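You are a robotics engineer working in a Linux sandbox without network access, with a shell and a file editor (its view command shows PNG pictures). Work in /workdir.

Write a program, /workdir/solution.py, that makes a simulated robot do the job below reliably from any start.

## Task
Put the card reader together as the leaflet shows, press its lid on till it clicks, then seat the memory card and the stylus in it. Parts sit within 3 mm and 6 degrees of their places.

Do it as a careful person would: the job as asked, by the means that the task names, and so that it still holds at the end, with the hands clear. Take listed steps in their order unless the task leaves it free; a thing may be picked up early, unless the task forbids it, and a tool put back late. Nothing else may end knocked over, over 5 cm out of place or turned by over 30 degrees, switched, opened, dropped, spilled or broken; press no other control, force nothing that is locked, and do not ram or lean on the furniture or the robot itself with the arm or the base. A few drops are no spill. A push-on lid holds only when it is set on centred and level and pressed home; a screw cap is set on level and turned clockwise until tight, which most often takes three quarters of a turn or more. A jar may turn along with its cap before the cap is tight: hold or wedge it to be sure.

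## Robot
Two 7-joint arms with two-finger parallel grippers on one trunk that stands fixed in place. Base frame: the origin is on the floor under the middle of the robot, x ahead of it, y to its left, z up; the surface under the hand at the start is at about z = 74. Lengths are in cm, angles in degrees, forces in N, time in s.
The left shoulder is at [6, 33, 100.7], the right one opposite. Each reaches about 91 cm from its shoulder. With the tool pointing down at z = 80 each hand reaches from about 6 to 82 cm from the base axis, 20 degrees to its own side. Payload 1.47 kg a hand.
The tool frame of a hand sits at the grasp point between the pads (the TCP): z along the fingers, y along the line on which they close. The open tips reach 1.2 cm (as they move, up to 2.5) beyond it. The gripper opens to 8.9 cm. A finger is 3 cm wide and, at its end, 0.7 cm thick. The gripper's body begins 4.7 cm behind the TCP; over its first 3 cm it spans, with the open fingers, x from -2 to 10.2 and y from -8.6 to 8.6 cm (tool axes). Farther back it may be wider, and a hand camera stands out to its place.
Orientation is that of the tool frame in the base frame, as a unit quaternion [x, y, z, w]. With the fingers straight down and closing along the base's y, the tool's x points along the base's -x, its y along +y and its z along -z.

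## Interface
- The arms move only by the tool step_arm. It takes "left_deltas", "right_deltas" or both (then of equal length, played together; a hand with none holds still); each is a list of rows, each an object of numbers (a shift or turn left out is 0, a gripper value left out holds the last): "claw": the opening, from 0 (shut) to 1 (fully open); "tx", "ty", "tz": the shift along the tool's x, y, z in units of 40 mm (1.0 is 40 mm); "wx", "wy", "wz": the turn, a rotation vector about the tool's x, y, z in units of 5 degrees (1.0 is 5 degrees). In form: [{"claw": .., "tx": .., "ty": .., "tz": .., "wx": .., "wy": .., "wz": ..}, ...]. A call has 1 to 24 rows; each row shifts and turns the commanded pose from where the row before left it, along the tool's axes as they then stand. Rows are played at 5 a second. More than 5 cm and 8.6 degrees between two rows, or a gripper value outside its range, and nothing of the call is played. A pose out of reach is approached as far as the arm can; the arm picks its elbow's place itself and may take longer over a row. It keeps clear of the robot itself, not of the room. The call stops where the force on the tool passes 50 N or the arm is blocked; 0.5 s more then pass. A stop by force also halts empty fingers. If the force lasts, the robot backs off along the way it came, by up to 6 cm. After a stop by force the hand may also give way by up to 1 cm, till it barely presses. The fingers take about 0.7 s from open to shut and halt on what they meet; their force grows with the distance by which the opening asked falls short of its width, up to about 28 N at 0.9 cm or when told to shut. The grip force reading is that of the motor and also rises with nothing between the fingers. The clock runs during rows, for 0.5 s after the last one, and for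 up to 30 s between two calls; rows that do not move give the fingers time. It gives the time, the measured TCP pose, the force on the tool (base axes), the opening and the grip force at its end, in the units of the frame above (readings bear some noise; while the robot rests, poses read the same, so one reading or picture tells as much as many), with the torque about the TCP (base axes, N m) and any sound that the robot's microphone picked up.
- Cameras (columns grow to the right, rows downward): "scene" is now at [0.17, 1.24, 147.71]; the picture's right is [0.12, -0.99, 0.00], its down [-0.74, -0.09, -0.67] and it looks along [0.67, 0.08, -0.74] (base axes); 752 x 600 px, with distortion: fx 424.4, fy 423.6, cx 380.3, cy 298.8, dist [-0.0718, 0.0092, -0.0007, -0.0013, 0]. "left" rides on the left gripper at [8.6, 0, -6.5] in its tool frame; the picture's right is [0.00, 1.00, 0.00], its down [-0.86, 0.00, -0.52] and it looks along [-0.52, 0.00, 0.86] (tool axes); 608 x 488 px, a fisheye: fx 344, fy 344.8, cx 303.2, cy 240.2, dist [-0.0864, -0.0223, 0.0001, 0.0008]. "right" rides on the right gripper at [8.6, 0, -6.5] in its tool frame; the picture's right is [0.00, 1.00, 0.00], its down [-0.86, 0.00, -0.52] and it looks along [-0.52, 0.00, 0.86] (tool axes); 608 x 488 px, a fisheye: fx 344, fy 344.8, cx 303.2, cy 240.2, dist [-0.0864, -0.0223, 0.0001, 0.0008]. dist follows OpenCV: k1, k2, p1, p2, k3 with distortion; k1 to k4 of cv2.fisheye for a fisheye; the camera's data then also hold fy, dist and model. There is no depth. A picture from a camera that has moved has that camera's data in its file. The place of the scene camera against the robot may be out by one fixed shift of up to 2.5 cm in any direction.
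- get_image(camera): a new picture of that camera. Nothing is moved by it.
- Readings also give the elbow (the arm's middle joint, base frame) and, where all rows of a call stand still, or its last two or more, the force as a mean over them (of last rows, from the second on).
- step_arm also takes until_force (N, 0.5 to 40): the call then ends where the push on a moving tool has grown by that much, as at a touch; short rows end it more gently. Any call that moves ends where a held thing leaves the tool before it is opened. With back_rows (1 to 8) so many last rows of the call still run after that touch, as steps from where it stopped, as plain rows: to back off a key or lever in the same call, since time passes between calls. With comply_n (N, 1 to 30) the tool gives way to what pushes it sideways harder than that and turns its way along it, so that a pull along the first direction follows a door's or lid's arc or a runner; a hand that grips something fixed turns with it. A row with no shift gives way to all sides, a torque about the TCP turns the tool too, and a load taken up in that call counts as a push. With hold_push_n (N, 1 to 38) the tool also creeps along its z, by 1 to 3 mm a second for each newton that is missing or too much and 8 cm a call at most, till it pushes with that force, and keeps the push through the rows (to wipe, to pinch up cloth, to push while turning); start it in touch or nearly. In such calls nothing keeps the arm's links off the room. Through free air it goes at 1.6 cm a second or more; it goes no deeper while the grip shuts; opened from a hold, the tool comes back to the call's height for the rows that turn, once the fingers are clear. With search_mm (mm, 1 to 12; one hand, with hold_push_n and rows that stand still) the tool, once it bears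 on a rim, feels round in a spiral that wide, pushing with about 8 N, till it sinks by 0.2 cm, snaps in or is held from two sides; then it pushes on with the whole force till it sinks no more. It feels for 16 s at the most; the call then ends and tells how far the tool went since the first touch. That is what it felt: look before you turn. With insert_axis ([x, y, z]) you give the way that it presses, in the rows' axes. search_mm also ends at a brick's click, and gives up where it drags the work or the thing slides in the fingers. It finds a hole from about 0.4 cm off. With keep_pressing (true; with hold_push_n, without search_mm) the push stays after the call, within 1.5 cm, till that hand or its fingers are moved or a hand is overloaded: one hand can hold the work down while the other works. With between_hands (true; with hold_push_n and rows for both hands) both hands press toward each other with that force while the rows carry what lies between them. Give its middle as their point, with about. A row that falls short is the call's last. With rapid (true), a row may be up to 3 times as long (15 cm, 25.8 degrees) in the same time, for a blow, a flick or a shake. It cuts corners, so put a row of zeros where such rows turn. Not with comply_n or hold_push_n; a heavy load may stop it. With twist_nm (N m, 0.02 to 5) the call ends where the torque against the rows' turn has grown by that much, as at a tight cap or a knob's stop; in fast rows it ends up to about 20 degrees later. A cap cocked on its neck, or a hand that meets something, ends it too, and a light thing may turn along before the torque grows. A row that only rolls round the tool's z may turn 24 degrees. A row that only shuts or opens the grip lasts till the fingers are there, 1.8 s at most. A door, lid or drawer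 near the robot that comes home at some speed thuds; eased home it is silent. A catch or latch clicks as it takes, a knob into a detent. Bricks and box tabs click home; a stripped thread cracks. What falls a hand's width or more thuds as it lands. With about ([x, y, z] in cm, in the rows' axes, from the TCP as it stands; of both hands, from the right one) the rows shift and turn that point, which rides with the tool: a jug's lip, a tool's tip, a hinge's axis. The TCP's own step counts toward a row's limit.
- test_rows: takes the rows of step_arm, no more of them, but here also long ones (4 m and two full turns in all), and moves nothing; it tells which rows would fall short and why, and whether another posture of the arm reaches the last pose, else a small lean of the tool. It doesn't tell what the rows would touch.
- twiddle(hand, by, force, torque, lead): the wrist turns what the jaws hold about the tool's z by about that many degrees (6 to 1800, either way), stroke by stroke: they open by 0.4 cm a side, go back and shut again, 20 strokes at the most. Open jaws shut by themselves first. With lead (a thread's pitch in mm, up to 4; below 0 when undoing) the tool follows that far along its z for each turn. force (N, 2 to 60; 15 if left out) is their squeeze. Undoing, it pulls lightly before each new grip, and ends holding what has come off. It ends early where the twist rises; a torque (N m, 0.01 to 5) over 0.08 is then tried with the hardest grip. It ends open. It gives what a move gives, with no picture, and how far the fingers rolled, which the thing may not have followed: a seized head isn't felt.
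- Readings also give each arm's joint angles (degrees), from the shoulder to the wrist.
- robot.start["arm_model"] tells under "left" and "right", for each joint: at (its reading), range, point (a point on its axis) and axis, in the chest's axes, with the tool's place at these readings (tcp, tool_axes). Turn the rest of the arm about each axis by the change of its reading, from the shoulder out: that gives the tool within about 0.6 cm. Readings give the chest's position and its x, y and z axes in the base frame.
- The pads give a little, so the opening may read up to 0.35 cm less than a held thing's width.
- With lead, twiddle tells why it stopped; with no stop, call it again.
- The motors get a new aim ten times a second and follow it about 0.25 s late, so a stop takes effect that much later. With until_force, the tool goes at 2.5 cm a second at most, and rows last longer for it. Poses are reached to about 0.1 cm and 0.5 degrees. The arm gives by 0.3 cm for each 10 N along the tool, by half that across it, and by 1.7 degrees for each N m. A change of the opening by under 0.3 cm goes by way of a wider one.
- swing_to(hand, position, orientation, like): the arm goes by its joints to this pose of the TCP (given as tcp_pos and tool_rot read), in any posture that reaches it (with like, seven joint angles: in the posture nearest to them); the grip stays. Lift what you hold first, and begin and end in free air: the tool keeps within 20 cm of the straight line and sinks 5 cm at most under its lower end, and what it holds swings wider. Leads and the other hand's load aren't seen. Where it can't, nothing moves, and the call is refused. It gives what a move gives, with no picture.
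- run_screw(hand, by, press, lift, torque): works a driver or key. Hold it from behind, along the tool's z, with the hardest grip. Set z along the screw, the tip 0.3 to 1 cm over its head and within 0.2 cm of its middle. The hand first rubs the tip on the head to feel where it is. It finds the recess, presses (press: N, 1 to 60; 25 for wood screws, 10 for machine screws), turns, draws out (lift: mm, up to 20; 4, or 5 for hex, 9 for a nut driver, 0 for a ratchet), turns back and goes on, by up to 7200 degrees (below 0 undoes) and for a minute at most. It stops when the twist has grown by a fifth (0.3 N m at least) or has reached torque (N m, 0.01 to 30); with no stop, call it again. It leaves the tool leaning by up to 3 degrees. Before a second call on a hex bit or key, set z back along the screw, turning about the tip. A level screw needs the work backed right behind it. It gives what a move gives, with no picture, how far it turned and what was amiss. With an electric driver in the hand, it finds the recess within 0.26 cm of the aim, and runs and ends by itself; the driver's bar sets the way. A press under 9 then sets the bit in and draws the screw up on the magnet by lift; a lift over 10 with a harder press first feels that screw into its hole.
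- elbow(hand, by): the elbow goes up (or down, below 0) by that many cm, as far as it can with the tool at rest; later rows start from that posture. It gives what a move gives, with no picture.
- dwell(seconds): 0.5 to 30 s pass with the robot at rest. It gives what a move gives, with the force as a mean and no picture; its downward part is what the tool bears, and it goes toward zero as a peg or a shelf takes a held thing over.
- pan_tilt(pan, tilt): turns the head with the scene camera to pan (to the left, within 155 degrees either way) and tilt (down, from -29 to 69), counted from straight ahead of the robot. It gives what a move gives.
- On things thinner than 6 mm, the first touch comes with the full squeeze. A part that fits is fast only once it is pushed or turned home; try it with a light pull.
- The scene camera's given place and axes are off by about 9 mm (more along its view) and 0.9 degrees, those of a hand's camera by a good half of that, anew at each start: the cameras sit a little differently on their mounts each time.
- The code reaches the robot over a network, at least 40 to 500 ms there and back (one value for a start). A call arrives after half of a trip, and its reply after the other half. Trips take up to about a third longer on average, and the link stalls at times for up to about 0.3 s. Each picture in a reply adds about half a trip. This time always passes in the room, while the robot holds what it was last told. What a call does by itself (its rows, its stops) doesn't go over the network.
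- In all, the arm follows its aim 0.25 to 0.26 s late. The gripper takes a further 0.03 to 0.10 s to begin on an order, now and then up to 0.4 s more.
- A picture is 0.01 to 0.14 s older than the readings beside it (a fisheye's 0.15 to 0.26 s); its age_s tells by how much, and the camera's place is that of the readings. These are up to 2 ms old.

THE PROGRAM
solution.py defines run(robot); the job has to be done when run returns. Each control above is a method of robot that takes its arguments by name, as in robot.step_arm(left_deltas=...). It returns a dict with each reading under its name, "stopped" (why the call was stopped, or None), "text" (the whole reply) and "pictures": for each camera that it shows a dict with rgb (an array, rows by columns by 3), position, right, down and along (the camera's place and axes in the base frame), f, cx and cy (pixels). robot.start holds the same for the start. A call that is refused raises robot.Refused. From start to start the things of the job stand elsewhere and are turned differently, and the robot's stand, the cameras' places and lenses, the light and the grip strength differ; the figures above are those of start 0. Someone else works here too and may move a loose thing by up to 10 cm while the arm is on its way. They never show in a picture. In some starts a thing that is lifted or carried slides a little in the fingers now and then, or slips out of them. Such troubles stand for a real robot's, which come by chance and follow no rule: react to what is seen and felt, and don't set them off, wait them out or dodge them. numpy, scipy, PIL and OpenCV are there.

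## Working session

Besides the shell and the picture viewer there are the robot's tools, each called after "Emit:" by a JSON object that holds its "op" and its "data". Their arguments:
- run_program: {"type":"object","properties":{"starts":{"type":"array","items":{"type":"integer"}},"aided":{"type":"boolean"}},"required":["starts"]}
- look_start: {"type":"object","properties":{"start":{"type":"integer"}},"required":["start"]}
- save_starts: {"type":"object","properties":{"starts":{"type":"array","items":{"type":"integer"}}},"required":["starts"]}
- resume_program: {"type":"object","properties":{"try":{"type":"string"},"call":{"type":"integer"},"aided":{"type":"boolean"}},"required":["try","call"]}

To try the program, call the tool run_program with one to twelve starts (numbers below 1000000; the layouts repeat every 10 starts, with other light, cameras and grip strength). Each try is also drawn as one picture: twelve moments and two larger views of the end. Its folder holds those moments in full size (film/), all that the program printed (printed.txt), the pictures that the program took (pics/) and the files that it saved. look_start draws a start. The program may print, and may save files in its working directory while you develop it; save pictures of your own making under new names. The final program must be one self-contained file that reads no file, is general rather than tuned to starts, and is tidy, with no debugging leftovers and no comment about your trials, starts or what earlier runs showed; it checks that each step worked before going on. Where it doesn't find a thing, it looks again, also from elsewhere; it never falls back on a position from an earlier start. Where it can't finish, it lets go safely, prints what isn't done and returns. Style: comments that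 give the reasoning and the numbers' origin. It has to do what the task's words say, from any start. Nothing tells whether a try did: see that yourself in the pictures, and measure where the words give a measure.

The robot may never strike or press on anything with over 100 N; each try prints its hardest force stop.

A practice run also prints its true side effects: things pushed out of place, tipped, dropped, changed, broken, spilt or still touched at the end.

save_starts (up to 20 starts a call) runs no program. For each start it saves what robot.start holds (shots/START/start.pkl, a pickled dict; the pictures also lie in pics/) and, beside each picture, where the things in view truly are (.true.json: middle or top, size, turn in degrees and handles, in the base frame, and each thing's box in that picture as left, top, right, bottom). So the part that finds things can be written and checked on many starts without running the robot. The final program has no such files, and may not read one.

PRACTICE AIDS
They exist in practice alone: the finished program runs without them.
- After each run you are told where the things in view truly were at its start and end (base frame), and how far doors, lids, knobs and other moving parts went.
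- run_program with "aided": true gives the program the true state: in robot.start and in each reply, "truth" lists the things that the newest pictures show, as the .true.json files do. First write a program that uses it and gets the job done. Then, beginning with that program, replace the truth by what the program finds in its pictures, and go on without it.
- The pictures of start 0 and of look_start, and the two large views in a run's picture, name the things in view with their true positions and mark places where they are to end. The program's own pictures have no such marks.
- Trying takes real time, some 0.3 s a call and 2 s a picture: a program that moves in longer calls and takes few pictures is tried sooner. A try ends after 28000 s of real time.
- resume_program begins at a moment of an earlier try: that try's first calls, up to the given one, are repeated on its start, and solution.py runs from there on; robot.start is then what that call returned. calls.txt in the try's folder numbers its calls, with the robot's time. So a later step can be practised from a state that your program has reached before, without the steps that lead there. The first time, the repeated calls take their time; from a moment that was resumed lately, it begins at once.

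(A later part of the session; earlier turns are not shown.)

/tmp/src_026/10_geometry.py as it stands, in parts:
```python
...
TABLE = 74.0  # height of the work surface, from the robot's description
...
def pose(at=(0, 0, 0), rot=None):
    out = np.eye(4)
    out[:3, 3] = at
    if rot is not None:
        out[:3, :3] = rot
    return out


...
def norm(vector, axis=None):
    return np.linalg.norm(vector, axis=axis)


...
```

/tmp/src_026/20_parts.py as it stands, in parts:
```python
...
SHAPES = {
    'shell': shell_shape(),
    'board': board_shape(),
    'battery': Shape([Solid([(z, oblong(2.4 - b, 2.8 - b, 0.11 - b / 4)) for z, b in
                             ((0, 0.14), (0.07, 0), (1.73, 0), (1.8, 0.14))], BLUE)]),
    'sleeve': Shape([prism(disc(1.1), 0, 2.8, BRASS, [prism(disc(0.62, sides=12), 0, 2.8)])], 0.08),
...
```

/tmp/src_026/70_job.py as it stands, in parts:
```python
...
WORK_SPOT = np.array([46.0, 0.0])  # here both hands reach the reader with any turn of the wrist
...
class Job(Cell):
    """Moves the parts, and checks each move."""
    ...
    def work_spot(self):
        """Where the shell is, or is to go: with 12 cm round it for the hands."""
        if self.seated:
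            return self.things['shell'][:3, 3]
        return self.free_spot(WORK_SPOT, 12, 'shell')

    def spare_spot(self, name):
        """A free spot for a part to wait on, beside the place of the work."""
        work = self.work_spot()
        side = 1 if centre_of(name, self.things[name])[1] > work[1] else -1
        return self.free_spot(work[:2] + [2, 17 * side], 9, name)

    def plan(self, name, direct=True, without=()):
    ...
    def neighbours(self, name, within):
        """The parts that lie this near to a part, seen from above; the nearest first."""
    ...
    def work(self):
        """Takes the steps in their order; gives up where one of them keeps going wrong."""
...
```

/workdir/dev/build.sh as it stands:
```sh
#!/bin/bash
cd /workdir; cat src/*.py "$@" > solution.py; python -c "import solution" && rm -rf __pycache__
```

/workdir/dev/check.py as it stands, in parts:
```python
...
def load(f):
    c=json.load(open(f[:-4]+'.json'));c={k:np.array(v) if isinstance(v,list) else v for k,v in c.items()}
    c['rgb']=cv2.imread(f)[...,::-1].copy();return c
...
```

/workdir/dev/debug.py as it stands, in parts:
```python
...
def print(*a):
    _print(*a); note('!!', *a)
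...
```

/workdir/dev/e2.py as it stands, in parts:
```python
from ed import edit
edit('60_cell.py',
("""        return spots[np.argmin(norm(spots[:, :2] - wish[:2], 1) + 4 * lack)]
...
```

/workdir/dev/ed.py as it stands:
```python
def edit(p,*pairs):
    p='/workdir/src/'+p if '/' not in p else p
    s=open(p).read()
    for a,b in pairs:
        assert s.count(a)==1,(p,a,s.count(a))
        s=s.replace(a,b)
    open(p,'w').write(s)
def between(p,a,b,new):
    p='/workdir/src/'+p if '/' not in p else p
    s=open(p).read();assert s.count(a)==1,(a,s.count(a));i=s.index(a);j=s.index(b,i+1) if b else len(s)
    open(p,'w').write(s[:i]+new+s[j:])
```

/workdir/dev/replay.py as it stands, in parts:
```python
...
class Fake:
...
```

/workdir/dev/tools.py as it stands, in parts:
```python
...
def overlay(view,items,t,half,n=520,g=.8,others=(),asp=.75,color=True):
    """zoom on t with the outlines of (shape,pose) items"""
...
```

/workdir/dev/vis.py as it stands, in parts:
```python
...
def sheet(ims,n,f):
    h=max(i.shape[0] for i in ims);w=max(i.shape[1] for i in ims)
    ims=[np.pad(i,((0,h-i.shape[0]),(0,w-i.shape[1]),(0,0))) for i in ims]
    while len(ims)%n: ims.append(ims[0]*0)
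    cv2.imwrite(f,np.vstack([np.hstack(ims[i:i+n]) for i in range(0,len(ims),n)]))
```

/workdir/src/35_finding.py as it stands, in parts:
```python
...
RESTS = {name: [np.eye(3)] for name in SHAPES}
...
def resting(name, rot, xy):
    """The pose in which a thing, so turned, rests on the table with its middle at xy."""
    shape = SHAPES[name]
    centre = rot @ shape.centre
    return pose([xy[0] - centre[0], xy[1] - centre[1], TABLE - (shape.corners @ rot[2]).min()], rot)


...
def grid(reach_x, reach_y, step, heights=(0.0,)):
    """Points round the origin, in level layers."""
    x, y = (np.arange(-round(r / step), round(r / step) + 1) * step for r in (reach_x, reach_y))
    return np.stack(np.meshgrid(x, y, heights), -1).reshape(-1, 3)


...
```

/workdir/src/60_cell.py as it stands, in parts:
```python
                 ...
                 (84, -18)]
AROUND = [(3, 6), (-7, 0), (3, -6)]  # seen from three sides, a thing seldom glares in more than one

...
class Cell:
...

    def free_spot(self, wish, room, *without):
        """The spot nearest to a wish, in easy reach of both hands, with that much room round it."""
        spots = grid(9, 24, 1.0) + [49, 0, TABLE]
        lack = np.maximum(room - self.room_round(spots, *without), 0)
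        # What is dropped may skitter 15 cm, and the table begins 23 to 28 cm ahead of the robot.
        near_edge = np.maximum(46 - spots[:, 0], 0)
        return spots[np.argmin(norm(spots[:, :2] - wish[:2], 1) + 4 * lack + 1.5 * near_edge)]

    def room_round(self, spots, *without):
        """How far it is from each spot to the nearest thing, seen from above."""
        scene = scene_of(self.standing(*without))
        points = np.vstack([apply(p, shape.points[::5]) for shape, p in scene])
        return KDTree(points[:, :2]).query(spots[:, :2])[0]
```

Emit:
{"op": "run_program", "data": {"starts": [4310,49565,310,421,532,643,754,865,976,1087,1198,1209], "aided": false}}

```text
start 4310: the program ran to its end; ended at 786 s after 353 calls; force stops 0; side effects: none; picture: runs/030_start4310/film.png
truly, at the start (base frame, cm): reader shell middle [67.7, -1.1, 74.6], turned -98.0 degrees; circuit board middle [58.3, -1.9, 74.8], turned -156.0 degrees; battery pack middle [53.8, 14.2, 74.9], turned -7.0 degrees; brass sleeve middle [49.3, -4.8, 75.4], turned -64.0 degrees; red button middle [52.3, -0.2, 75.1], turned 164.0 degrees; light pipe middle [68.4, -18.6, 75.2], turned -106.0 degrees; memory card middle [72.0, -13.5, 76.0], turned -90.0 degrees; reader stylus tool middle [68.7, -2.4, 75.6], turned -13.0 degrees; reader lid middle [72.2, 12.4, 75.2], turned -98.0 degrees
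truly, at the end (base frame, cm): reader shell middle [42.4, 7.2, 74.6], turned -2.0 degrees; brass sleeve middle [45.3, 8.6, 75.7], turned 84.0 degrees; red button middle [39.6, 6.6, 76.4], turned -29.0 degrees; light pipe middle [41.7, 6.4, 76.1], turned 129.0 degrees; memory card middle [40.8, 8.5, 76.6], turned -2.0 degrees; reader stylus tool middle [45.3, 8.6, 77.7], turned -3.0 degrees; reader lid middle [42.4, 7.2, 75.8], turned -2.0 degrees
Setback with the shell: the stylus lies differently from what was thought.
Setback with the button: a part has slipped out of the fingers.
Setback with the lid: a part has slipped out of the fingers.
The card reader is put together.
calls 353 real 1275 cpu 148

start 49565: the program ran to its end; ended at 841 s after 368 calls; force stops 0; side effects: none; picture: runs/030_start49565/film.png
truly, at the start (base frame, cm): reader shell middle [64.7, -14.4, 74.6], turned -86.0 degrees; circuit board middle [73.7, -11.8, 74.8], turned -93.0 degrees; battery pack middle [55.5, 20.1, 74.9], turned -46.0 degrees; brass sleeve middle [74.1, -24.6, 75.4], turned -142.0 degrees; red button middle [49.3, -16.6, 75.1], turned 54.0 degrees; light pipe middle [71.3, -4.5, 75.2], turned -160.0 degrees; memory card middle [72.0, -23.5, 76.0], turned -90.0 degrees; reader stylus tool middle [63.7, -18.6, 75.5], turned 146.0 degrees; reader lid middle [69.5, 4.7, 75.2], turned 106.0 degrees; leaflet middle [92.9, -18.6, 87.3], turned -98.0 degrees
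truly, at the end (base frame, cm): reader shell middle [46.3, 8.6, 74.6], turned 0.0 degrees; brass sleeve middle [49.2, 10.1, 75.7], turned -22.0 degrees; red button middle [43.5, 7.8, 76.4], turned -34.0 degrees; light pipe middle [45.7, 7.7, 76.1], turned -92.0 degrees; memory card middle [44.6, 9.8, 76.6], turned 0.0 degrees; reader stylus tool middle [49.2, 10.1, 77.7], turned 0.0 degrees; reader lid middle [46.3, 8.6, 75.8], turned 0.0 degrees
Setback with the shell: the stylus lies differently from what was thought.
Setback with the sleeve: a part has slipped out of the fingers.
Setback with the button: a part has slipped out of the fingers.
Setback with the card: the card lies differently from what was thought.
The card reader is put together.
calls 368 real 1432 cpu 208

start 310: the program ran to its end; ended at 652 s after 288 calls; force stops 0; side effects: none; picture: runs/030_start310/film.png
truly, at the start (base frame, cm): reader shell middle [67.7, -1.1, 74.6], turned -98.0 degrees; circuit board middle [58.3, -1.9, 74.8], turned -156.0 degrees; battery pack middle [53.8, 14.2, 74.9], turned -7.0 degrees; brass sleeve middle [49.3, -4.8, 75.4], turned -64.0 degrees; red button middle [52.3, -0.2, 75.1], turned 164.0 degrees; light pipe middle [68.4, -18.6, 75.2], turned -106.0 degrees; memory card middle [72.0, -13.5, 76.0], turned -90.0 degrees; reader stylus tool middle [68.7, -2.4, 75.6], turned -13.0 degrees; reader lid middle [72.2, 12.4, 75.2], turned -98.0 degrees
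truly, at the end (base frame, cm): reader shell middle [42.3, 6.8, 74.6], turned 0.0 degrees; brass sleeve middle [45.2, 8.3, 75.7], turned -87.0 degrees; red button middle [39.6, 6.0, 76.4], turned 46.0 degrees; light pipe middle [41.7, 5.9, 76.1], turned 89.0 degrees; memory card middle [40.7, 8.0, 76.6], turned 0.0 degrees; reader stylus tool middle [45.3, 8.3, 77.7], turned 0.0 degrees; reader lid middle [42.3, 6.8, 75.8], turned 0.0 degrees
The card reader is put together.
calls 288 real 1093 cpu 119

start 421: the program ran to its end; ended at 872 s after 388 calls; force stops 0; side effects: none; picture: runs/030_start421/film.png
truly, at the start (base frame, cm): reader shell middle [64.0, 7.5, 74.6], turned -64.0 degrees; circuit board middle [54.6, 16.2, 74.8], turned 1.0 degrees; battery pack middle [43.7, 9.7, 74.9], turned -60.0 degrees; brass sleeve middle [53.3, -8.4, 75.4], turned 59.0 degrees; red button middle [58.0, -3.3, 75.1], turned 32.0 degrees; light pipe middle [58.1, -11.6, 75.2], turned 44.0 degrees; memory card middle [72.0, -3.5, 76.0], turned -90.0 degrees; reader stylus tool middle [65.6, 4.8, 76.2], turned -54.0 degrees; reader lid middle [73.9, 42.8, 75.2], turned -3.0 degrees
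truly, at the end (base frame, cm): reader shell middle [46.4, -1.0, 74.6], turned -1.0 degrees; brass sleeve middle [49.3, 0.5, 75.7], turned -135.0 degrees; red button middle [43.7, -1.8, 76.4], turned -110.0 degrees; light pipe middle [45.8, -1.9, 76.1], turned 24.0 degrees; memory card middle [44.9, 0.2, 76.6], turned 0.0 degrees; reader stylus tool middle [49.2, 0.5, 77.7], turned -1.0 degrees; reader lid middle [46.4, -1.0, 75.8], turned -1.0 degrees
Setback with the shell: a part has slipped out of the fingers.
Setback with the sleeve: a part has slipped out of the fingers.
Setback with the button: a part has slipped out of the fingers.
Setback with the lid: a part has slipped out of the fingers.
The card reader is put together.
calls 388 real 1339 cpu 157

start 532: the program ran to its end; ended at 936 s after 397 calls; force stops 0; side effects: none; picture: runs/030_start532/film.png
truly, at the start (base frame, cm): reader shell middle [69.6, 9.3, 74.6], turned -122.0 degrees; circuit board middle [78.3, 29.5, 74.8], turned 130.0 degrees; battery pack middle [60.6, 19.9, 74.9], turned 30.0 degrees; brass sleeve middle [78.5, 1.0, 75.4], turned -132.0 degrees; red button middle [59.5, -17.0, 75.1], turned -2.0 degrees; light pipe middle [63.9, -18.0, 75.2], turned -172.0 degrees; memory card middle [77.0, -8.5, 76.0], turned -90.0 degrees; reader stylus tool middle [70.3, 7.5, 75.7], turned -140.0 degrees; reader lid middle [60.9, -2.8, 75.2], turned 171.0 degrees
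truly, at the end (base frame, cm): reader shell middle [45.2, 1.6, 74.6], turned 0.0 degrees; brass sleeve middle [48.1, 3.1, 75.7], turned -176.0 degrees; red button middle [42.5, 0.8, 76.4], turned -16.0 degrees; light pipe middle [44.6, 0.7, 76.1], turned -96.0 degrees; memory card middle [43.6, 2.8, 76.6], turned 0.0 degrees; reader stylus tool middle [48.0, 3.1, 77.7], turned 0.0 degrees; reader lid middle [45.2, 1.6, 75.8], turned 0.0 degrees
Setback with the board: a part has slipped out of the fingers.
Setback with the button: a part has slipped out of the fingers.
Setback with the button: a part has slipped out of the fingers.
Setback with the button: a part has slipped out of the fingers.
The card reader is put together.
calls 397 real 1491 cpu 213

start 643: the program ran to its end; ended at 761 s after 347 calls; force stops 0; side effects: none; picture: runs/030_start643/film.png
truly, at the start (base frame, cm): reader shell middle [48.8, -14.1, 74.6], turned 12.0 degrees; circuit board middle [59.1, 26.1, 75.4], turned 32.0 degrees; battery pack middle [60.0, 14.1, 74.9], turned -91.0 degrees; brass sleeve middle [59.3, 18.9, 75.4], turned 140.0 degrees; red button middle [42.9, 5.6, 75.1], turned 164.0 degrees; light pipe middle [56.5, -1.5, 75.2], turned 48.0 degrees; memory card middle [67.0, 1.5, 76.0], turned -90.0 degrees; reader stylus tool middle [67.1, -5.4, 77.4], turned -13.0 degrees; reader lid middle [58.6, 6.5, 75.2], turned 174.0 degrees; leaflet middle [79.2, 18.9, 87.3], turned -89.0 degrees
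truly, at the end (base frame, cm): reader shell middle [45.5, -7.0, 74.6], turned -1.0 degrees; red button middle [42.8, -7.7, 76.4], turned -11.0 degrees; memory card middle [44.0, -5.7, 76.6], turned -1.0 degrees; reader stylus tool middle [48.4, -5.5, 77.7], turned -2.0 degrees; reader lid middle [45.5, -7.0, 75.8], turned -1.0 degrees
Setback with the battery: the fingers missed the battery.
Setback with the battery: a part has slipped out of the fingers.
Setback with the button: a part has slipped out of the fingers.
The card reader is put together.
calls 347 real 1176 cpu 134

start 754: the program ran to its end; ended at 736 s after 323 calls; force stops 0; side effects: none; picture: runs/030_start754/film.png
truly, at the start (base frame, cm): reader shell middle [66.1, 1.3, 74.6], turned -96.0 degrees; circuit board middle [70.9, 2.2, 75.5], turned -60.0 degrees; battery pack middle [64.7, 22.2, 74.9], turned 90.0 degrees; brass sleeve middle [74.4, 9.9, 75.4], turned -158.0 degrees; red button middle [67.9, -28.2, 75.1], turned 169.0 degrees; light pipe middle [76.7, 3.8, 75.2], turned 111.0 degrees; memory card middle [72.0, -13.5, 76.0], turned -90.0 degrees; reader stylus tool middle [62.8, 1.8, 75.4], turned -137.0 degrees; reader lid middle [52.9, 10.8, 75.2], turned -141.0 degrees
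truly, at the end (base frame, cm): reader shell middle [50.5, -16.4, 74.6], turned 1.0 degrees; brass sleeve middle [53.4, -14.8, 75.7], turned 165.0 degrees; red button middle [47.8, -17.3, 76.4], turned 116.0 degrees; light pipe middle [49.9, -17.3, 76.1], turned 149.0 degrees; memory card middle [48.9, -15.3, 76.6], turned 1.0 degrees; reader stylus tool middle [53.4, -14.9, 77.7], turned 1.0 degrees; reader lid middle [50.5, -16.4, 75.8], turned 1.0 degrees
Setback with the shell: the stylus lies differently from what was thought.
The card reader is put together.
calls 323 real 1202 cpu 131

start 865: the program ran to its end; ended at 793 s after 300 calls; force stops 0; side effects: none; picture: runs/030_start865/film.png
truly, at the start (base frame, cm): reader shell middle [64.7, -14.4, 74.6], turned -86.0 degrees; circuit board middle [73.7, -11.8, 74.8], turned -93.0 degrees; battery pack middle [55.5, 20.1, 74.9], turned -46.0 degrees; brass sleeve middle [74.1, -24.6, 75.4], turned -142.0 degrees; red button middle [49.3, -16.6, 75.1], turned 54.0 degrees; light pipe middle [71.3, -4.5, 75.2], turned -160.0 degrees; memory card middle [72.0, -23.5, 76.0], turned -90.0 degrees; reader stylus tool middle [63.7, -18.6, 75.5], turned 146.0 degrees; reader lid middle [69.5, 4.7, 75.2], turned 106.0 degrees
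truly, at the end (base frame, cm): reader shell middle [46.3, 8.3, 74.6], turned 0.0 degrees; brass sleeve middle [49.2, 9.8, 75.7], turned -140.0 degrees; red button middle [43.7, 7.5, 76.4], turned -47.0 degrees; light pipe middle [45.8, 7.4, 76.1], turned -49.0 degrees; memory card middle [44.8, 9.5, 76.6], turned 0.0 degrees; reader stylus tool middle [49.3, 9.8, 77.7], turned 1.0 degrees; reader lid middle [46.3, 8.3, 75.8], turned 0.0 degrees
Setback with the card: the card lies differently from what was thought.
The card reader is put together.
calls 300 real 1248 cpu 160

start 976: the program ran to its end; ended at 605 s after 270 calls; force stops 0; side effects: none; picture: runs/030_start976/film.png
truly, at the start (base frame, cm): reader shell middle [62.9, -3.3, 74.6], turned 49.0 degrees; circuit board middle [52.0, 18.8, 74.8], turned -179.0 degrees; battery pack middle [50.4, 10.8, 74.9], turned 57.0 degrees; brass sleeve middle [55.1, -24.6, 75.4], turned 76.0 degrees; red button middle [40.6, -25.0, 75.1], turned 152.0 degrees; light pipe middle [64.1, -15.5, 75.2], turned -133.0 degrees; memory card middle [67.0, -18.5, 76.0], turned -90.0 degrees; reader stylus tool middle [57.9, -17.4, 75.0], turned -81.0 degrees; reader lid middle [65.1, 31.4, 75.2], turned 161.0 degrees
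truly, at the end (base frame, cm): reader shell middle [46.0, -2.3, 74.6], turned 1.0 degrees; brass sleeve middle [49.0, -0.7, 75.7], turned 102.0 degrees; red button middle [43.4, -3.1, 76.4], turned -58.0 degrees; light pipe middle [45.5, -3.2, 76.1], turned 163.0 degrees; memory card middle [44.5, -1.1, 76.6], turned 0.0 degrees; reader stylus tool middle [49.0, -0.7, 77.7], turned 0.0 degrees; reader lid middle [46.0, -2.3, 75.8], turned 1.0 degrees
The card reader is put together.
calls 270 real 1050 cpu 115

start 1087: the program ran to its end; ended at 719 s after 319 calls; force stops 0; side effects: none; picture: runs/030_start1087/film.png
truly, at the start (base frame, cm): reader shell middle [44.7, -11.9, 74.6], turned 78.0 degrees; circuit board middle [70.4, 5.5, 74.8], turned -146.0 degrees; battery pack middle [58.3, 6.6, 74.9], turned 120.0 degrees; brass sleeve middle [67.4, -4.6, 75.4], turned 93.0 degrees; red button middle [72.7, 11.3, 75.1], turned 18.0 degrees; light pipe middle [58.7, -6.4, 75.2], turned 32.0 degrees; memory card middle [72.0, -13.5, 76.0], turned -90.0 degrees; reader stylus tool middle [85.6, -24.5, 75.0], turned 28.0 degrees; reader lid middle [50.9, 16.5, 75.2], turned -72.0 degrees
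truly, at the end (base frame, cm): reader shell middle [46.1, 0.0, 74.6], turned 0.0 degrees; brass sleeve middle [49.0, 1.5, 75.7], turned -21.0 degrees; red button middle [43.3, -0.7, 76.4], turned 132.0 degrees; light pipe middle [45.4, -0.9, 76.1], turned -124.0 degrees; memory card middle [44.4, 1.3, 76.6], turned 0.0 degrees; reader stylus tool middle [49.0, 1.5, 77.7], turned 0.0 degrees; reader lid middle [46.1, 0.0, 75.8], turned 0.0 degrees
Setback with the battery: a part has slipped out of the fingers.
The card reader is put together.
calls 319 real 1141 cpu 130

start 1198: the program ran to its end; ended at 857 s after 379 calls; force stops 0; side effects: none; picture: runs/030_start1198/film.png
truly, at the start (base frame, cm): reader shell middle [49.7, -14.2, 74.6], turned -75.0 degrees; circuit board middle [63.6, 11.0, 74.8], turned -134.0 degrees; battery pack middle [74.7, 23.2, 74.9], turned 40.0 degrees; brass sleeve middle [64.3, 1.3, 75.4], turned -179.0 degrees; red button middle [57.7, 5.5, 75.1], turned 123.0 degrees; light pipe middle [73.8, -12.6, 74.5], turned -170.0 degrees; memory card middle [72.2, -8.5, 76.0], turned -90.0 degrees; reader stylus tool middle [66.8, -14.5, 75.0], turned -166.0 degrees; reader lid middle [50.9, 13.5, 75.2], turned 60.0 degrees
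truly, at the end (base frame, cm): reader shell middle [46.6, -2.8, 74.6], turned 0.0 degrees; brass sleeve middle [49.5, -1.3, 75.7], turned -47.0 degrees; red button middle [43.9, -3.6, 76.4], turned -4.0 degrees; memory card middle [45.1, -1.6, 76.6], turned -1.0 degrees; reader stylus tool middle [49.5, -1.3, 77.7], turned -1.0 degrees; reader lid middle [46.6, -2.8, 75.8], turned 0.0 degrees
Setback with the lid: a part has slipped out of the fingers.
Setback with the card: a part has slipped out of the fingers.
The card reader is put together.
calls 379 real 1390 cpu 191

start 1209: the program ran to its end; ended at 969 s after 362 calls; force stops 0; side effects: none; picture: runs/030_start1209/film.png
truly, at the start (base frame, cm): reader shell middle [61.6, 1.5, 74.6], turned -84.0 degrees; circuit board middle [49.5, 5.6, 74.8], turned 16.0 degrees; battery pack middle [46.9, 22.1, 74.9], turned 150.0 degrees; brass sleeve middle [64.2, -13.4, 75.4], turned 127.0 degrees; red button middle [63.0, -19.9, 75.1], turned -43.0 degrees; light pipe middle [67.4, 4.2, 75.2], turned -33.0 degrees; memory card middle [67.0, -8.5, 76.0], turned -90.0 degrees; reader stylus tool middle [59.8, 2.3, 76.3], turned -130.0 degrees; reader lid middle [63.1, 13.3, 75.2], turned -14.0 degrees
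truly, at the end (base frame, cm): reader shell middle [46.3, -21.3, 74.6], turned -1.0 degrees; red button middle [43.6, -22.0, 76.4], turned -153.0 degrees; memory card middle [44.8, -20.0, 76.6], turned -1.0 degrees; reader stylus tool middle [49.2, -19.9, 77.7], turned 0.0 degrees; reader lid middle [46.3, -21.3, 75.9], turned -1.0 degrees
Setback with the battery: the battery lies differently from what was thought.
Setback with the stylus: a part has slipped out of the fingers.
The card reader is put together.
calls 362 real 1419 cpu 161
```

```bash
cd /workdir/dev; python stats.py 030; cat > e3.py <<'E'
from ed import edit, between
between('60_cell.py', "    def free_spot(self", "    def room_round(self", '''    def spot_costs(self, wish, room, name):
        """How far each of the SPOTS is from a wish; more, if it hasn't that much room round it."""
        lack = np.maximum(room - self.room_round(SPOTS, name), 0)
        return norm(SPOTS[:, :2] - wish[:2], 1) + 4 * lack

''')
edit('60_cell.py',
("AROUND = [", "SPOTS = grid(9, 24, 1.0) + [49, 0, TABLE]  # to put things down on, in reach of both hands\nAROUND = ["))
edit('70_job.py',
("        return self.free_spot(WORK_SPOT, 12, 'shell')\n", "        return SPOTS[self.spot_costs(WORK_SPOT, 12, 'shell').argmin()]\n"),
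("        return self.free_spot(work[:2] + [2, 17 * side], 9, name)\n",
"""        costs = self.spot_costs(work[:2] + [2, 17 * side], 9, name)
        costs += 4 * np.maximum(15 - norm(SPOTS - work, 1), 0)
        # What is dropped may skitter 15 cm, and the table begins 23 to 28 cm ahead of the robot.
        costs += 1.5 * np.maximum(46 - SPOTS[:, 0], 0)
        return SPOTS[costs.argmin()]
"""))
E
python e3.py; cat > t5.py <<'E'
from replay import *
r=Fake();r.start=pickle.load(open('/workdir/shots/4310/start.pkl','rb'))
for s in range(200,210):
    job=Job(r);_,job.things,_=pickle.load(open(f'/tmp/sv_026_start{s}.pkl','rb'))
    out=f'{s} first {job.work_spot()[:2]}'
    for n in job.neighbours('shell',.1):
        b=job.spare_spot(n);out+=f' | {n} {b[:2]} {job.room_round(b[None],n)[0]:.1f}'
        job.things[n]=resting(n,RESTS[n][0],b)
    a=job.work_spot();out+=f' | work {a[:2]} {job.room_round(a[None],"shell")[0]:.1f}'
    job.things['shell']=pose(a);job.seated=['shell']
    out+=' || '+' '.join(f'{n} {job.spare_spot(n)[:2]}' for n in ('board','pipe','card'))
    print(out)
E
python t5.py; grep -n free_spot ../src/* *.py
```

```text
030_start1087 [Setback with the battery: a part has slipped out of the fing] sleeve:Stt button:Stttp stylus:Sttt
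030_start1198 pipe:Stt [Setback with the lid: a part has slipped out of the fingers.] lid:Stt [Setback with the card: a part has slipped out of the fingers] stylus:Sttttp
030_start1209 [Setback with the battery: the battery lies differently from ] sleeve:Sttttt lid:Stt card:Stt [Setback with the stylus: a part has slipped out of the finge] stylus:Sttp <stylus False [ 0.06 -0.11  0.29 90.62>
030_start310 sleeve:Stt
030_start421 [Setback with the shell: a part has slipped out of the finger] [Setback with the sleeve: a part has slipped out of the finge] [Setback with the button: a part has slipped out of the finge] [Setback with the lid: a part has slipped out of the fingers.] lid:Stt card:Stp stylus:Stt
030_start4310 [Setback with the shell: the stylus lies differently from wha] [Setback with the button: a part has slipped out of the finge] lid:S? [Setback with the lid: a part has slipped out of the fingers.] card:Stp stylus:Stt
030_start49565 [Setback with the shell: the stylus lies differently from wha] board:Stt [Setback with the sleeve: a part has slipped out of the finge] button:S? [Setback with the button: a part has slipped out of the finge] lid:Sttt [Setback with the card: the card lies differently from what w]
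030_start532 board:S? [Setback with the board: a part has slipped out of the finger] [Setback with the button: a part has slipped out of the finge] [Setback with the button: a part has slipped out of the finge] [Setback with the button: a part has slipped out of the finge] card:Stt
030_start643 board:Stt [Setback with the battery: the fingers missed the battery.] [Setback with the battery: a part has slipped out of the fing] battery:Stt sleeve:Stt [Setback with the button: a part has slipped out of the finge] button:Stp
030_start754 [Setback with the shell: the stylus lies differently from wha] card:Sttt stylus:Sttt
030_start865 sleeve:Stt button:Stp [Setback with the card: the card lies differently from what w]
030_start976 sleeve:Stt card:Sttp
200 first [40.  4.] | stylus [ 46. -14.] 9.3 | work [40.  4.] 12.2 || board [ 53. -24.] pipe [ 53. -24.] card [ 53. -24.]
201 first [41. -4.] | stylus [43. 21.] 9.3 | work [41. -4.] 12.3 || board [53. 15.] pipe [ 46. -21.] card [53.  5.]
202 first [44.  0.] | stylus [46. 17.] 13.4 | work [44.  0.] 12.4 || board [56. 10.] pipe [ 46. -17.] card [ 46. -17.]
203 first [45. -7.] | work [45. -7.] 12.0 || board [47. 15.] pipe [47. 15.] card [47. 15.]
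204 first [43. -4.] | stylus [46. 21.] 9.5 | board [55. 24.] 8.1 | work [43. -4.] 12.4 || board [55. 24.] pipe [58. -1.] card [ 46. -21.]
205 first [46.  0.] | stylus [ 54. -24.] 8.2 | work [46.  0.] 15.1 || board [ 58. -12.] pipe [ 58. -12.] card [ 58. -12.]
206 first [46. -2.] | work [46. -2.] 12.0 || board [47. 21.] pipe [ 46. -18.] card [ 46. -18.]
207 first [46.  0.] | work [46.  0.] 11.9 || board [40. 14.] pipe [ 48. -17.] card [ 48. -17.]
208 first [44. -2.] | work [44. -2.] 12.2 || board [43. 24.] pipe [ 46. -19.] card [ 46. -19.]
209 first [42. -8.] | stylus [41. 14.] 8.5 | work [42. -8.] 12.2 || board [50.  6.] pipe [49. 14.] card [ 46. -24.]
e3.py:2:between('60_cell.py', "    def free_spot(self", "    def room_round(self", '''    def spot_costs(self, wish, room, name):
e3.py:11:("        return self.free_spot(WORK_SPOT, 12, 'shell')\n", "        return SPOTS[self.spot_costs(WORK_SPOT, 12, 'shell').argmin()]\n"),
e3.py:12:("        return self.free_spot(work[:2] + [2, 17 * side], 9, name)\n",
x1.py:5:    move = plan(name, job.things[name], [goal], job.free_spot([name]), job.arms, job.relief(name), on_own_side)
x1.py:48:        spot = job.free_spot(['shell'])
x5.py:14:            spot = job.free_spot(WORK_SPOT, 9)
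```

```bash
cd /workdir; dev/build.sh dev/debug.py
```

```text
(no output)
```

Emit:
{"op": "run_program", "data": {"starts": [2010,2121,2232,2343,2454,2565,2676,2787,2898,2909,3015,3128], "aided": false}}

```text
start 2010: the program ran to its end; ended at 1096 s after 429 calls; force stops 0; side effects: none; picture: runs/031_start2010/film.png
truly, at the start (base frame, cm): reader shell middle [67.7, -1.1, 74.6], turned -98.0 degrees; circuit board middle [58.3, -1.9, 74.8], turned -156.0 degrees; battery pack middle [53.8, 14.2, 74.9], turned -7.0 degrees; brass sleeve middle [49.3, -4.8, 75.4], turned -64.0 degrees; red button middle [52.3, -0.2, 75.1], turned 164.0 degrees; light pipe middle [68.4, -18.6, 75.2], turned -106.0 degrees; memory card middle [72.0, -13.5, 76.0], turned -90.0 degrees; reader stylus tool middle [68.7, -2.4, 75.6], turned -13.0 degrees; reader lid middle [72.2, 12.4, 75.2], turned -98.0 degrees
truly, at the end (base frame, cm): reader shell middle [40.2, 4.4, 74.6], turned 0.0 degrees; circuit board middle [38.8, 4.4, 75.5], turned 0.0 degrees; brass sleeve middle [43.1, 5.9, 75.7], turned 155.0 degrees; red button middle [37.5, 3.6, 76.4], turned 38.0 degrees; light pipe middle [39.6, 3.5, 76.1], turned 85.0 degrees; memory card middle [42.4, 4.8, 77.2], turned -83.0 degrees; reader stylus tool middle [46.2, -14.1, 75.0], turned 150.0 degrees; reader lid middle [40.2, 4.4, 75.8], turned 0.0 degrees
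Setback with the shell: the stylus lies differently from what was thought.
Setback with the lid: a part has slipped out of the fingers.
Setback with the card: a part has slipped out of the fingers.
Setback with the card: a part has slipped out of the fingers.
Setback with the card: there is no way to get hold of the card.
Setback with the card: there is no way to get hold of the card.
Setback with the card: there is no way to get hold of the card.
Setback with the card: there is no way to get hold of the card.
Setback with the card: there is no way to get hold of the card.
Setback with the card: there is no way to get hold of the card.
Setback with the card: there is no way to get hold of the card.
Setback with the card: there is no way to get hold of the card.
Not in place: card, stylus
calls 429 real 1701 cpu 194

start 2121: the program ran to its end; ended at 673 s after 293 calls; force stops 0; side effects: none; picture: runs/031_start2121/film.png
truly, at the start (base frame, cm): reader shell middle [64.0, 7.6, 74.6], turned -64.0 degrees; circuit board middle [54.6, 16.2, 74.8], turned 1.0 degrees; battery pack middle [43.7, 9.7, 74.9], turned -60.0 degrees; brass sleeve middle [53.3, -8.4, 75.4], turned 59.0 degrees; red button middle [58.0, -3.2, 75.1], turned 32.0 degrees; light pipe middle [58.1, -11.6, 75.2], turned 44.0 degrees; memory card middle [72.0, -3.5, 76.0], turned -90.0 degrees; reader stylus tool middle [65.6, 4.8, 76.2], turned -54.0 degrees; reader lid middle [73.9, 42.8, 75.2], turned -3.0 degrees; leaflet middle [86.2, 2.1, 87.3], turned -84.0 degrees
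truly, at the end (base frame, cm): reader shell middle [41.0, -4.4, 74.6], turned 1.0 degrees; brass sleeve middle [43.8, -2.8, 75.7], turned -101.0 degrees; red button middle [38.3, -5.2, 76.4], turned -90.0 degrees; light pipe middle [40.4, -5.2, 76.1], turned -99.0 degrees; memory card middle [39.4, -3.2, 76.6], turned 1.0 degrees; reader stylus tool middle [43.9, -2.8, 77.7], turned 1.0 degrees; reader lid middle [41.0, -4.4, 75.8], turned 1.0 degrees
The card reader is put together.
calls 293 real 1269 cpu 128

start 2232: the program ran to its end; ended at 1237 s after 486 calls; force stops 0; side effects: none; picture: runs/031_start2232/film.png
truly, at the start (base frame, cm): reader shell middle [69.6, 9.3, 74.6], turned -122.0 degrees; circuit board middle [78.3, 29.5, 74.8], turned 130.0 degrees; battery pack middle [60.6, 19.9, 74.9], turned 30.0 degrees; brass sleeve middle [78.5, 1.0, 75.4], turned -132.0 degrees; red button middle [59.5, -17.0, 75.1], turned -2.0 degrees; light pipe middle [63.9, -18.0, 75.2], turned -172.0 degrees; memory card middle [77.0, -8.5, 76.0], turned -90.0 degrees; reader stylus tool middle [70.3, 7.5, 75.7], turned -140.0 degrees; reader lid middle [60.9, -2.8, 75.2], turned 171.0 degrees
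truly, at the end (base frame, cm): reader shell middle [44.3, -0.4, 74.6], turned 1.0 degrees; brass sleeve middle [47.2, 1.2, 75.7], turned 142.0 degrees; red button middle [41.6, -1.2, 76.4], turned 175.0 degrees; light pipe middle [43.7, -1.3, 76.1], turned 137.0 degrees; memory card middle [42.7, 0.8, 76.6], turned 0.0 degrees; reader stylus tool middle [47.2, 1.2, 77.7], turned 1.0 degrees; reader lid middle [44.3, -0.4, 75.8], turned 1.0 degrees
Setback with the shell: a part has slipped out of the fingers.
Setback with the sleeve: a part has slipped out of the fingers.
Setback with the sleeve: a part has slipped out of the fingers.
Setback with the button: a part has slipped out of the fingers.
Setback with the pipe: a part has slipped out of the fingers.
Setback with the pipe: the fingers met something on their way to the pipe.
The card reader is put together.
calls 486 real 1948 cpu 228

start 2343: the program ran to its end; ended at 629 s after 279 calls; force stops 0; side effects: none; picture: runs/031_start2343/film.png
truly, at the start (base frame, cm): reader shell middle [48.8, -14.1, 74.6], turned 12.0 degrees; circuit board middle [59.1, 26.1, 75.4], turned 32.0 degrees; battery pack middle [60.0, 14.1, 74.9], turned -91.0 degrees; brass sleeve middle [59.3, 18.9, 75.4], turned 140.0 degrees; red button middle [42.9, 5.6, 75.1], turned 164.0 degrees; light pipe middle [56.5, -1.5, 75.2], turned 48.0 degrees; memory card middle [67.0, 1.5, 76.0], turned -90.0 degrees; reader stylus tool middle [67.1, -5.4, 77.4], turned -13.0 degrees; reader lid middle [58.6, 6.5, 75.2], turned 174.0 degrees; leaflet middle [79.2, 18.9, 87.3], turned -89.0 degrees
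truly, at the end (base frame, cm): reader shell middle [44.8, -7.7, 74.6], turned 2.0 degrees; red button middle [42.1, -8.6, 76.4], turned 69.0 degrees; memory card middle [43.2, -6.5, 76.6], turned 2.0 degrees; reader stylus tool middle [47.7, -6.0, 77.7], turned 2.0 degrees; reader lid middle [44.8, -7.7, 75.8], turned 2.0 degrees
The card reader is put together.
calls 279 real 1164 cpu 109

start 2454: the program ran to its end; ended at 707 s after 331 calls; force stops 0; side effects: none; picture: runs/031_start2454/film.png
truly, at the start (base frame, cm): reader shell middle [66.1, 1.3, 74.6], turned -96.0 degrees; circuit board middle [70.9, 2.2, 75.5], turned -60.0 degrees; battery pack middle [64.7, 22.2, 74.9], turned 90.0 degrees; brass sleeve middle [74.4, 9.9, 75.4], turned -158.0 degrees; red button middle [67.9, -28.2, 75.1], turned 169.0 degrees; light pipe middle [76.7, 3.8, 75.2], turned 111.0 degrees; memory card middle [72.0, -13.5, 76.0], turned -90.0 degrees; reader stylus tool middle [62.8, 1.8, 75.4], turned -137.0 degrees; reader lid middle [52.9, 10.8, 75.2], turned -141.0 degrees
truly, at the end (base frame, cm): reader shell middle [43.1, -4.6, 74.6], turned 2.0 degrees; brass sleeve middle [45.9, -3.0, 75.7], turned 138.0 degrees; red button middle [40.4, -5.5, 76.4], turned 75.0 degrees; light pipe middle [42.5, -5.5, 76.1], turned 146.0 degrees; memory card middle [41.4, -3.5, 76.6], turned 2.0 degrees; reader stylus tool middle [45.9, -3.0, 77.7], turned 2.0 degrees; reader lid middle [43.1, -4.6, 75.8], turned 2.0 degrees
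Setback with the button: the fingers missed the button.
The card reader is put together.
calls 331 real 1273 cpu 123

start 2565: the program ran to its end; ended at 688 s after 292 calls; force stops 0; side effects: none; picture: runs/031_start2565/film.png
truly, at the start (base frame, cm): reader shell middle [64.7, -14.4, 74.6], turned -86.0 degrees; circuit board middle [73.7, -11.8, 74.8], turned -93.0 degrees; battery pack middle [55.5, 20.1, 74.9], turned -46.0 degrees; brass sleeve middle [74.1, -24.6, 75.4], turned -142.0 degrees; red button middle [49.3, -16.6, 75.1], turned 54.0 degrees; light pipe middle [71.3, -4.5, 75.2], turned -160.0 degrees; memory card middle [72.0, -23.5, 76.0], turned -90.0 degrees; reader stylus tool middle [63.7, -18.7, 75.5], turned 146.0 degrees; reader lid middle [69.5, 4.7, 75.2], turned 106.0 degrees; leaflet middle [92.8, -18.6, 87.3], turned -98.0 degrees
truly, at the end (base frame, cm): reader shell middle [46.2, 0.2, 74.6], turned 0.0 degrees; brass sleeve middle [49.1, 1.7, 75.7], turned -19.0 degrees; red button middle [43.6, -0.6, 76.4], turned 94.0 degrees; light pipe middle [45.6, -0.7, 76.1], turned 1.0 degrees; memory card middle [44.7, 1.4, 76.6], turned 0.0 degrees; reader stylus tool middle [49.1, 1.7, 77.7], turned 0.0 degrees; reader lid middle [46.2, 0.2, 75.8], turned 0.0 degrees
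Setback with the card: the card lies differently from what was thought.
The card reader is put together.
calls 292 real 1293 cpu 144

start 2676: the program ran to its end; ended at 755 s after 284 calls; force stops 0; side effects: none; picture: runs/031_start2676/film.png
truly, at the start (base frame, cm): reader shell middle [62.9, -3.3, 74.6], turned 49.0 degrees; circuit board middle [52.0, 18.8, 74.8], turned -179.0 degrees; battery pack middle [50.4, 10.8, 74.9], turned 57.0 degrees; brass sleeve middle [55.1, -24.6, 75.4], turned 76.0 degrees; red button middle [40.6, -25.0, 75.1], turned 152.0 degrees; light pipe middle [64.1, -15.5, 75.2], turned -133.0 degrees; memory card middle [67.0, -18.5, 76.0], turned -90.0 degrees; reader stylus tool middle [57.9, -17.4, 75.0], turned -81.0 degrees; reader lid middle [65.1, 31.4, 75.2], turned 161.0 degrees
truly, at the end (base frame, cm): reader shell middle [45.8, -1.9, 74.6], turned 0.0 degrees; brass sleeve middle [48.7, -0.5, 75.7], turned 96.0 degrees; red button middle [43.2, -2.7, 76.4], turned -51.0 degrees; light pipe middle [45.3, -2.9, 76.1], turned 131.0 degrees; memory card middle [44.3, -0.8, 76.6], turned -1.0 degrees; reader stylus tool middle [48.7, -0.4, 77.7], turned -1.0 degrees; reader lid middle [45.8, -1.9, 75.8], turned 0.0 degrees
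The card reader is put together.
calls 284 real 1281 cpu 112

start 2787: the program ran to its end; ended at 934 s after 386 calls; force stops 0; side effects: none; picture: runs/031_start2787/film.png
truly, at the start (base frame, cm): reader shell middle [44.7, -11.9, 74.6], turned 78.0 degrees; circuit board middle [70.4, 5.5, 74.8], turned -146.0 degrees; battery pack middle [58.3, 6.6, 74.9], turned 120.0 degrees; brass sleeve middle [67.4, -4.6, 75.4], turned 93.0 degrees; red button middle [72.7, 11.2, 75.1], turned 18.0 degrees; light pipe middle [58.7, -6.4, 75.2], turned 32.0 degrees; memory card middle [72.0, -13.5, 76.0], turned -90.0 degrees; reader stylus tool middle [85.6, -24.5, 75.0], turned 28.0 degrees; reader lid middle [51.0, 16.5, 75.2], turned -72.0 degrees
truly, at the end (base frame, cm): reader shell middle [46.1, -0.6, 74.6], turned 3.0 degrees; brass sleeve middle [48.9, 1.0, 75.7], turned 81.0 degrees; red button middle [43.5, -1.6, 76.4], turned -129.0 degrees; light pipe middle [45.6, -1.5, 76.1], turned -128.0 degrees; memory card middle [44.5, 0.5, 76.6], turned 2.0 degrees; reader stylus tool middle [49.0, 1.0, 77.7], turned 3.0 degrees; reader lid middle [46.1, -0.6, 75.8], turned 3.0 degrees
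Setback with the shell: a part has slipped out of the fingers.
Setback with the board: a part has slipped out of the fingers.
Setback with the lid: a part has slipped out of the fingers.
Setback with the stylus: there is no way to get hold of the stylus.
The card reader is put together.
calls 386 real 1515 cpu 141

start 2898: the program ran to its end; ended at 886 s after 363 calls; force stops 0; side effects: none; picture: runs/031_start2898/film.png
truly, at the start (base frame, cm): reader shell middle [49.7, -14.2, 74.6], turned -75.0 degrees; circuit board middle [63.6, 11.0, 74.8], turned -134.0 degrees; battery pack middle [74.7, 23.2, 74.9], turned 40.0 degrees; brass sleeve middle [64.3, 1.3, 75.4], turned -179.0 degrees; red button middle [57.7, 5.5, 75.1], turned 123.0 degrees; light pipe middle [73.8, -12.6, 74.5], turned -170.0 degrees; memory card middle [72.2, -8.5, 76.0], turned -90.0 degrees; reader stylus tool middle [66.8, -14.5, 75.0], turned -166.0 degrees; reader lid middle [50.9, 13.5, 75.2], turned 60.0 degrees
truly, at the end (base frame, cm): reader shell middle [44.2, -2.3, 74.6], turned 0.0 degrees; brass sleeve middle [47.1, -0.9, 75.7], turned -85.0 degrees; red button middle [41.5, -3.1, 76.4], turned 10.0 degrees; light pipe middle [43.6, -3.2, 76.1], turned 142.0 degrees; memory card middle [42.6, -1.1, 76.6], turned -1.0 degrees; reader stylus tool middle [47.1, -0.9, 77.7], turned 1.0 degrees; reader lid middle [44.2, -2.3, 75.8], turned 0.0 degrees
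Setback with the battery: a part has slipped out of the fingers.
The card reader is put together.
calls 363 real 1722 cpu 261

start 2909: the program ran to its end; ended at 648 s after 297 calls; force stops 0; side effects: none; picture: runs/031_start2909/film.png
truly, at the start (base frame, cm): reader shell middle [61.6, 1.5, 74.6], turned -84.0 degrees; circuit board middle [49.5, 5.6, 74.8], turned 16.0 degrees; battery pack middle [46.9, 22.1, 74.9], turned 150.0 degrees; brass sleeve middle [64.2, -13.4, 75.4], turned 127.0 degrees; red button middle [63.0, -19.9, 75.1], turned -43.0 degrees; light pipe middle [67.4, 4.2, 75.2], turned -33.0 degrees; memory card middle [67.0, -8.5, 76.0], turned -90.0 degrees; reader stylus tool middle [59.8, 2.3, 76.3], turned -130.0 degrees; reader lid middle [63.1, 13.3, 75.2], turned -14.0 degrees
truly, at the end (base frame, cm): reader shell middle [42.0, -7.9, 74.6], turned 0.0 degrees; brass sleeve middle [44.9, -6.5, 75.7], turned -153.0 degrees; red button middle [39.3, -8.7, 76.4], turned -16.0 degrees; light pipe middle [41.4, -8.8, 76.1], turned 177.0 degrees; memory card middle [40.5, -6.7, 76.6], turned 0.0 degrees; reader stylus tool middle [44.8, -6.5, 77.7], turned 0.0 degrees; reader lid middle [42.0, -7.9, 75.8], turned 0.0 degrees
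The card reader is put together.
calls 297 real 1231 cpu 119

start 3015: the program ran to its end; ended at 888 s after 376 calls; force stops 0; side effects: none; picture: runs/031_start3015/film.png
truly, at the start (base frame, cm): reader shell middle [64.7, -14.4, 74.6], turned -86.0 degrees; circuit board middle [73.7, -11.8, 74.8], turned -93.0 degrees; battery pack middle [55.5, 20.1, 74.9], turned -46.0 degrees; brass sleeve middle [74.1, -24.6, 75.4], turned -142.0 degrees; red button middle [49.3, -16.6, 75.1], turned 54.0 degrees; light pipe middle [71.3, -4.5, 75.2], turned -160.0 degrees; memory card middle [72.0, -23.5, 76.0], turned -90.0 degrees; reader stylus tool middle [63.7, -18.6, 75.5], turned 146.0 degrees; reader lid middle [69.5, 4.7, 75.2], turned 106.0 degrees
truly, at the end (base frame, cm): reader shell middle [46.3, -0.2, 74.6], turned 1.0 degrees; brass sleeve middle [49.2, 1.3, 75.7], turned -137.0 degrees; red button middle [43.6, -1.1, 76.4], turned -89.0 degrees; light pipe middle [45.7, -1.1, 76.1], turned -3.0 degrees; memory card middle [44.7, 0.9, 76.6], turned 1.0 degrees; reader stylus tool middle [49.2, 1.2, 77.7], turned 1.0 degrees; reader lid middle [46.3, -0.2, 75.8], turned 1.0 degrees
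Setback with the button: a part has slipped out of the fingers.
Setback with the lid: a part has slipped out of the fingers.
Setback with the card: the card lies differently from what was thought.
Setback with the stylus: the fingers missed the stylus.
The card reader is put together.
calls 376 real 1636 cpu 229

start 3128: the program ran to its end; ended at 702 s after 308 calls; force stops 0; side effects: none; picture: runs/031_start3128/film.png
truly, at the start (base frame, cm): reader shell middle [49.7, -14.2, 74.6], turned -75.0 degrees; circuit board middle [63.6, 11.0, 74.8], turned -134.0 degrees; battery pack middle [74.7, 23.2, 74.9], turned 40.0 degrees; brass sleeve middle [64.3, 1.3, 75.4], turned -179.0 degrees; red button middle [57.7, 5.5, 75.1], turned 123.0 degrees; light pipe middle [73.8, -12.6, 74.5], turned -170.0 degrees; memory card middle [72.2, -8.5, 76.0], turned -90.0 degrees; reader stylus tool middle [66.9, -14.4, 75.0], turned -166.0 degrees; reader lid middle [50.9, 13.6, 75.2], turned 60.0 degrees
truly, at the end (base frame, cm): reader shell middle [44.0, -1.9, 74.6], turned 1.0 degrees; brass sleeve middle [46.9, -0.4, 75.7], turned 133.0 degrees; red button middle [41.4, -2.8, 76.4], turned 105.0 degrees; light pipe middle [43.5, -2.8, 76.1], turned -121.0 degrees; memory card middle [42.5, -0.7, 76.6], turned 1.0 degrees; reader stylus tool middle [46.8, -0.3, 77.7], turned 2.0 degrees; reader lid middle [44.0, -1.9, 75.8], turned 1.0 degrees
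The card reader is put together.
calls 308 real 1350 cpu 144
```

```bash
cd /workdir; grep -n "advance card" runs/031_start2010/notes.txt | head -3; awk '/advance card/{f=1} f' runs/031_start2010/notes.txt | cut -c1-190 | head -75; cd dev; cat > t6.py <<'E'
from logs import *
V,C=load('031_start2010')
ns=sorted(V)[-3:]
ims=[]
for n in ns:
    v=V[n];T=V[ns[-1]].things
    ims+=[overlay(v,[],[41,4.5,76.5],6.5,520),overlay(v,[(SHAPES[k],T[k]) for k in('card','lid')],[41,4.5,76.5],6.5,520)]
sheet(ims[::2]+ims[1::2],3,'/tmp/a.png');print(T['card'],T['lid'])
E
python t6.py
```

```text
107:[268] == advance card lost set() t 662
113:[286] == advance card lost {'card'} t 718
116:[293] == advance card lost set() t 738
[268] == advance card lost set() t 662
[268] plan card  ('right', 'w0.21', 'cost 4.2', 'final', 'tilt 1->0', 'goal [38.56  5.57 74.92] y0.2 t0.0') cpu 2
[280] picked card [ 72.03 -13.44  74.39] y-89.2 t1.2 w 0.16 vs plan mm[ 0.   0.  -0.7] deg[0. 0. 0.]
[281]  beside [-2.01  4.99 -0.58] cpu 0.2
[282]    stop {} [45.52  7.8  83.46] F [-1.2, 2.5, -0.2] w 0.01 stopped in row 16 (right hand): the held thing left the tool
[282] !! Setback with the card: a part has slipped out of the fingers.
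[286] == advance card lost {'card'} t 718
[286] search card
[293]   found [53.86 -0.06 74.1 ] y-33.9 t90.0 [54.75  1.27 74.11] None cpu 3
[293] == advance card lost set() t 738
[293] plan card  ('right', 'w2.40', 'cost 25.7', '', 'tilt 20->20', 'goal [ 51.2  -20.61  74.11] y-150.0 t90.0') cpu 9
[305]    stop {'until_force': 3.0} [54.4   0.78 76.85] F [-0.3, 0.4, -0.4] w 3.14 stopped in row 9 (right hand): touch
[306] picked card [53.87 -0.09 74.1 ] y-34.1 t90.0 w 2.41 vs plan mm[-0.  -1.7  0. ] deg[-0. -0. -0.]
[309]   fit set_down card 0.93/215
[310]    stop {'until_force': 3.0} [ 51.94 -21.54  76.89] F [0.5, -0.2, 0.8] w 2.41 stopped in row 11 (right hand): touch
[314] set down; goal [ 51.2  -20.61  74.11] y-150.0 t90.0 lost set()
[314] == advance card lost set() t 754
[314] plan card  ('right', 'w2.40', 'cost 16.0', 'final', 'tilt 65->25', 'goal [38.56  5.63 76.22] y0.2 t0.0') cpu 5
[326]    stop {'until_force': 3.0} [ 53.65 -24.53  76.38] F [-0.3, 0.1, 0.8] w 3.08 stopped in row 6 (right hand): touch
[327] picked card [ 51.37 -20.64  74.11] y-149.6 t90.0 w 2.43 vs plan mm[ 0.  -1.3  0. ] deg[-0. -0. -0.]
[328]  beside [-5.68 -1.02  2.01] cpu 0.2
[330]    stop {} [42.08  3.46 83.2 ] F [0.1, 2.2, -0.3] w 0.0 stopped in row 10 (right hand): the held thing left the tool
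[330] !! Setback with the card: a part has slipped out of the fingers.
[334] == advance card lost {'card'} t 844
[334] search card
[341]   found [42.92  4.34 73.99] y7.2 t11.3 [42.93  4.02 75.56] None cpu 3
[341] == advance card lost set() t 865
[341] plan card  None cpu 0
[341] make room card True
[341] !! Setback with the card: there is no way to get hold of the card.
[345] == advance card lost {'card'} t 871
[345] search card
[352]   found [42.94  4.36 73.95] y7.1 t12.1 [42.95  4.02 75.52] None cpu 4
[352] == advance card lost set() t 885
[352] plan card  None cpu 0
[352] make room card True
[352] !! Setback with the card: there is no way to get hold of the card.
[356] == advance card lost {'card'} t 896
[356] search card
[364]   found [42.92  4.36 73.97] y7.3 t12.1 [42.93  4.02 75.54] None cpu 4
[364] == advance card lost set() t 917
[364] plan card  None cpu 0
[364] make room card True
[364] !! Setback with the card: there is no way to get hold of the card.
[368] == advance card lost {'card'} t 928
[368] search card
[376]   found [42.9   4.38 73.98] y7.3 t12.5 [42.91  4.03 75.54] None cpu 4
[376] == advance card lost set() t 949
[376] plan card  None cpu 0
[376] make room card True
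[376] !! Setback with the card: there is no way to get hold of the card.
[380] == advance card lost {'card'} t 960
[380] search card
[388]   found [43.    4.32 73.98] y7.2 t11.7 [42.95  4.   75.55] None cpu 4
[388] == advance card lost set() t 981
[388] plan card  None cpu 0
[388] make room card True
[388] !! Setback with the card: there is no way to get hold of the card.
[392] == advance card lost {'card'} t 992
[392] search card
[400]   found [42.94  4.36 73.99] y7.3 t12.1 [42.94  4.03 75.56] None cpu 4
[400] == advance card lost set() t 1013
[400] plan card  None cpu 1
[400] make room card True
[400] !! Setback with the card: there is no way to get hold of the card.
[404] == advance card lost {'card'} t 1025
[404] search card
[412]   found [42.95  4.35 73.96] y7.2 t12.0 [42.95  4.02 75.52] None cpu 3
[412] == advance card lost set() t 1046
[412] plan card  None cpu 0
[412] make room card True
[412] !! Setback with the card: there is no way to get hold of the card.
[416] == advance card lost {'card'} t 1056
[416] search card
[424]   found [43.08  4.29 74.  ] y6.8 t11.2 [43.    3.99 75.56] None cpu 4
[[ 0.992 -0.128  0.004 42.945]
 [ 0.126  0.97  -0.208  4.354]
 [ 0.022  0.207  0.978 73.959]
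 [ 0.     0.     0.     1.   ]] [[ 1.    -0.004  0.001 40.178]
 [ 0.004  1.    -0.     4.398]
 [-0.001  0.     1.    74.522]
 [ 0.     0.     0.     1.   ]]
```

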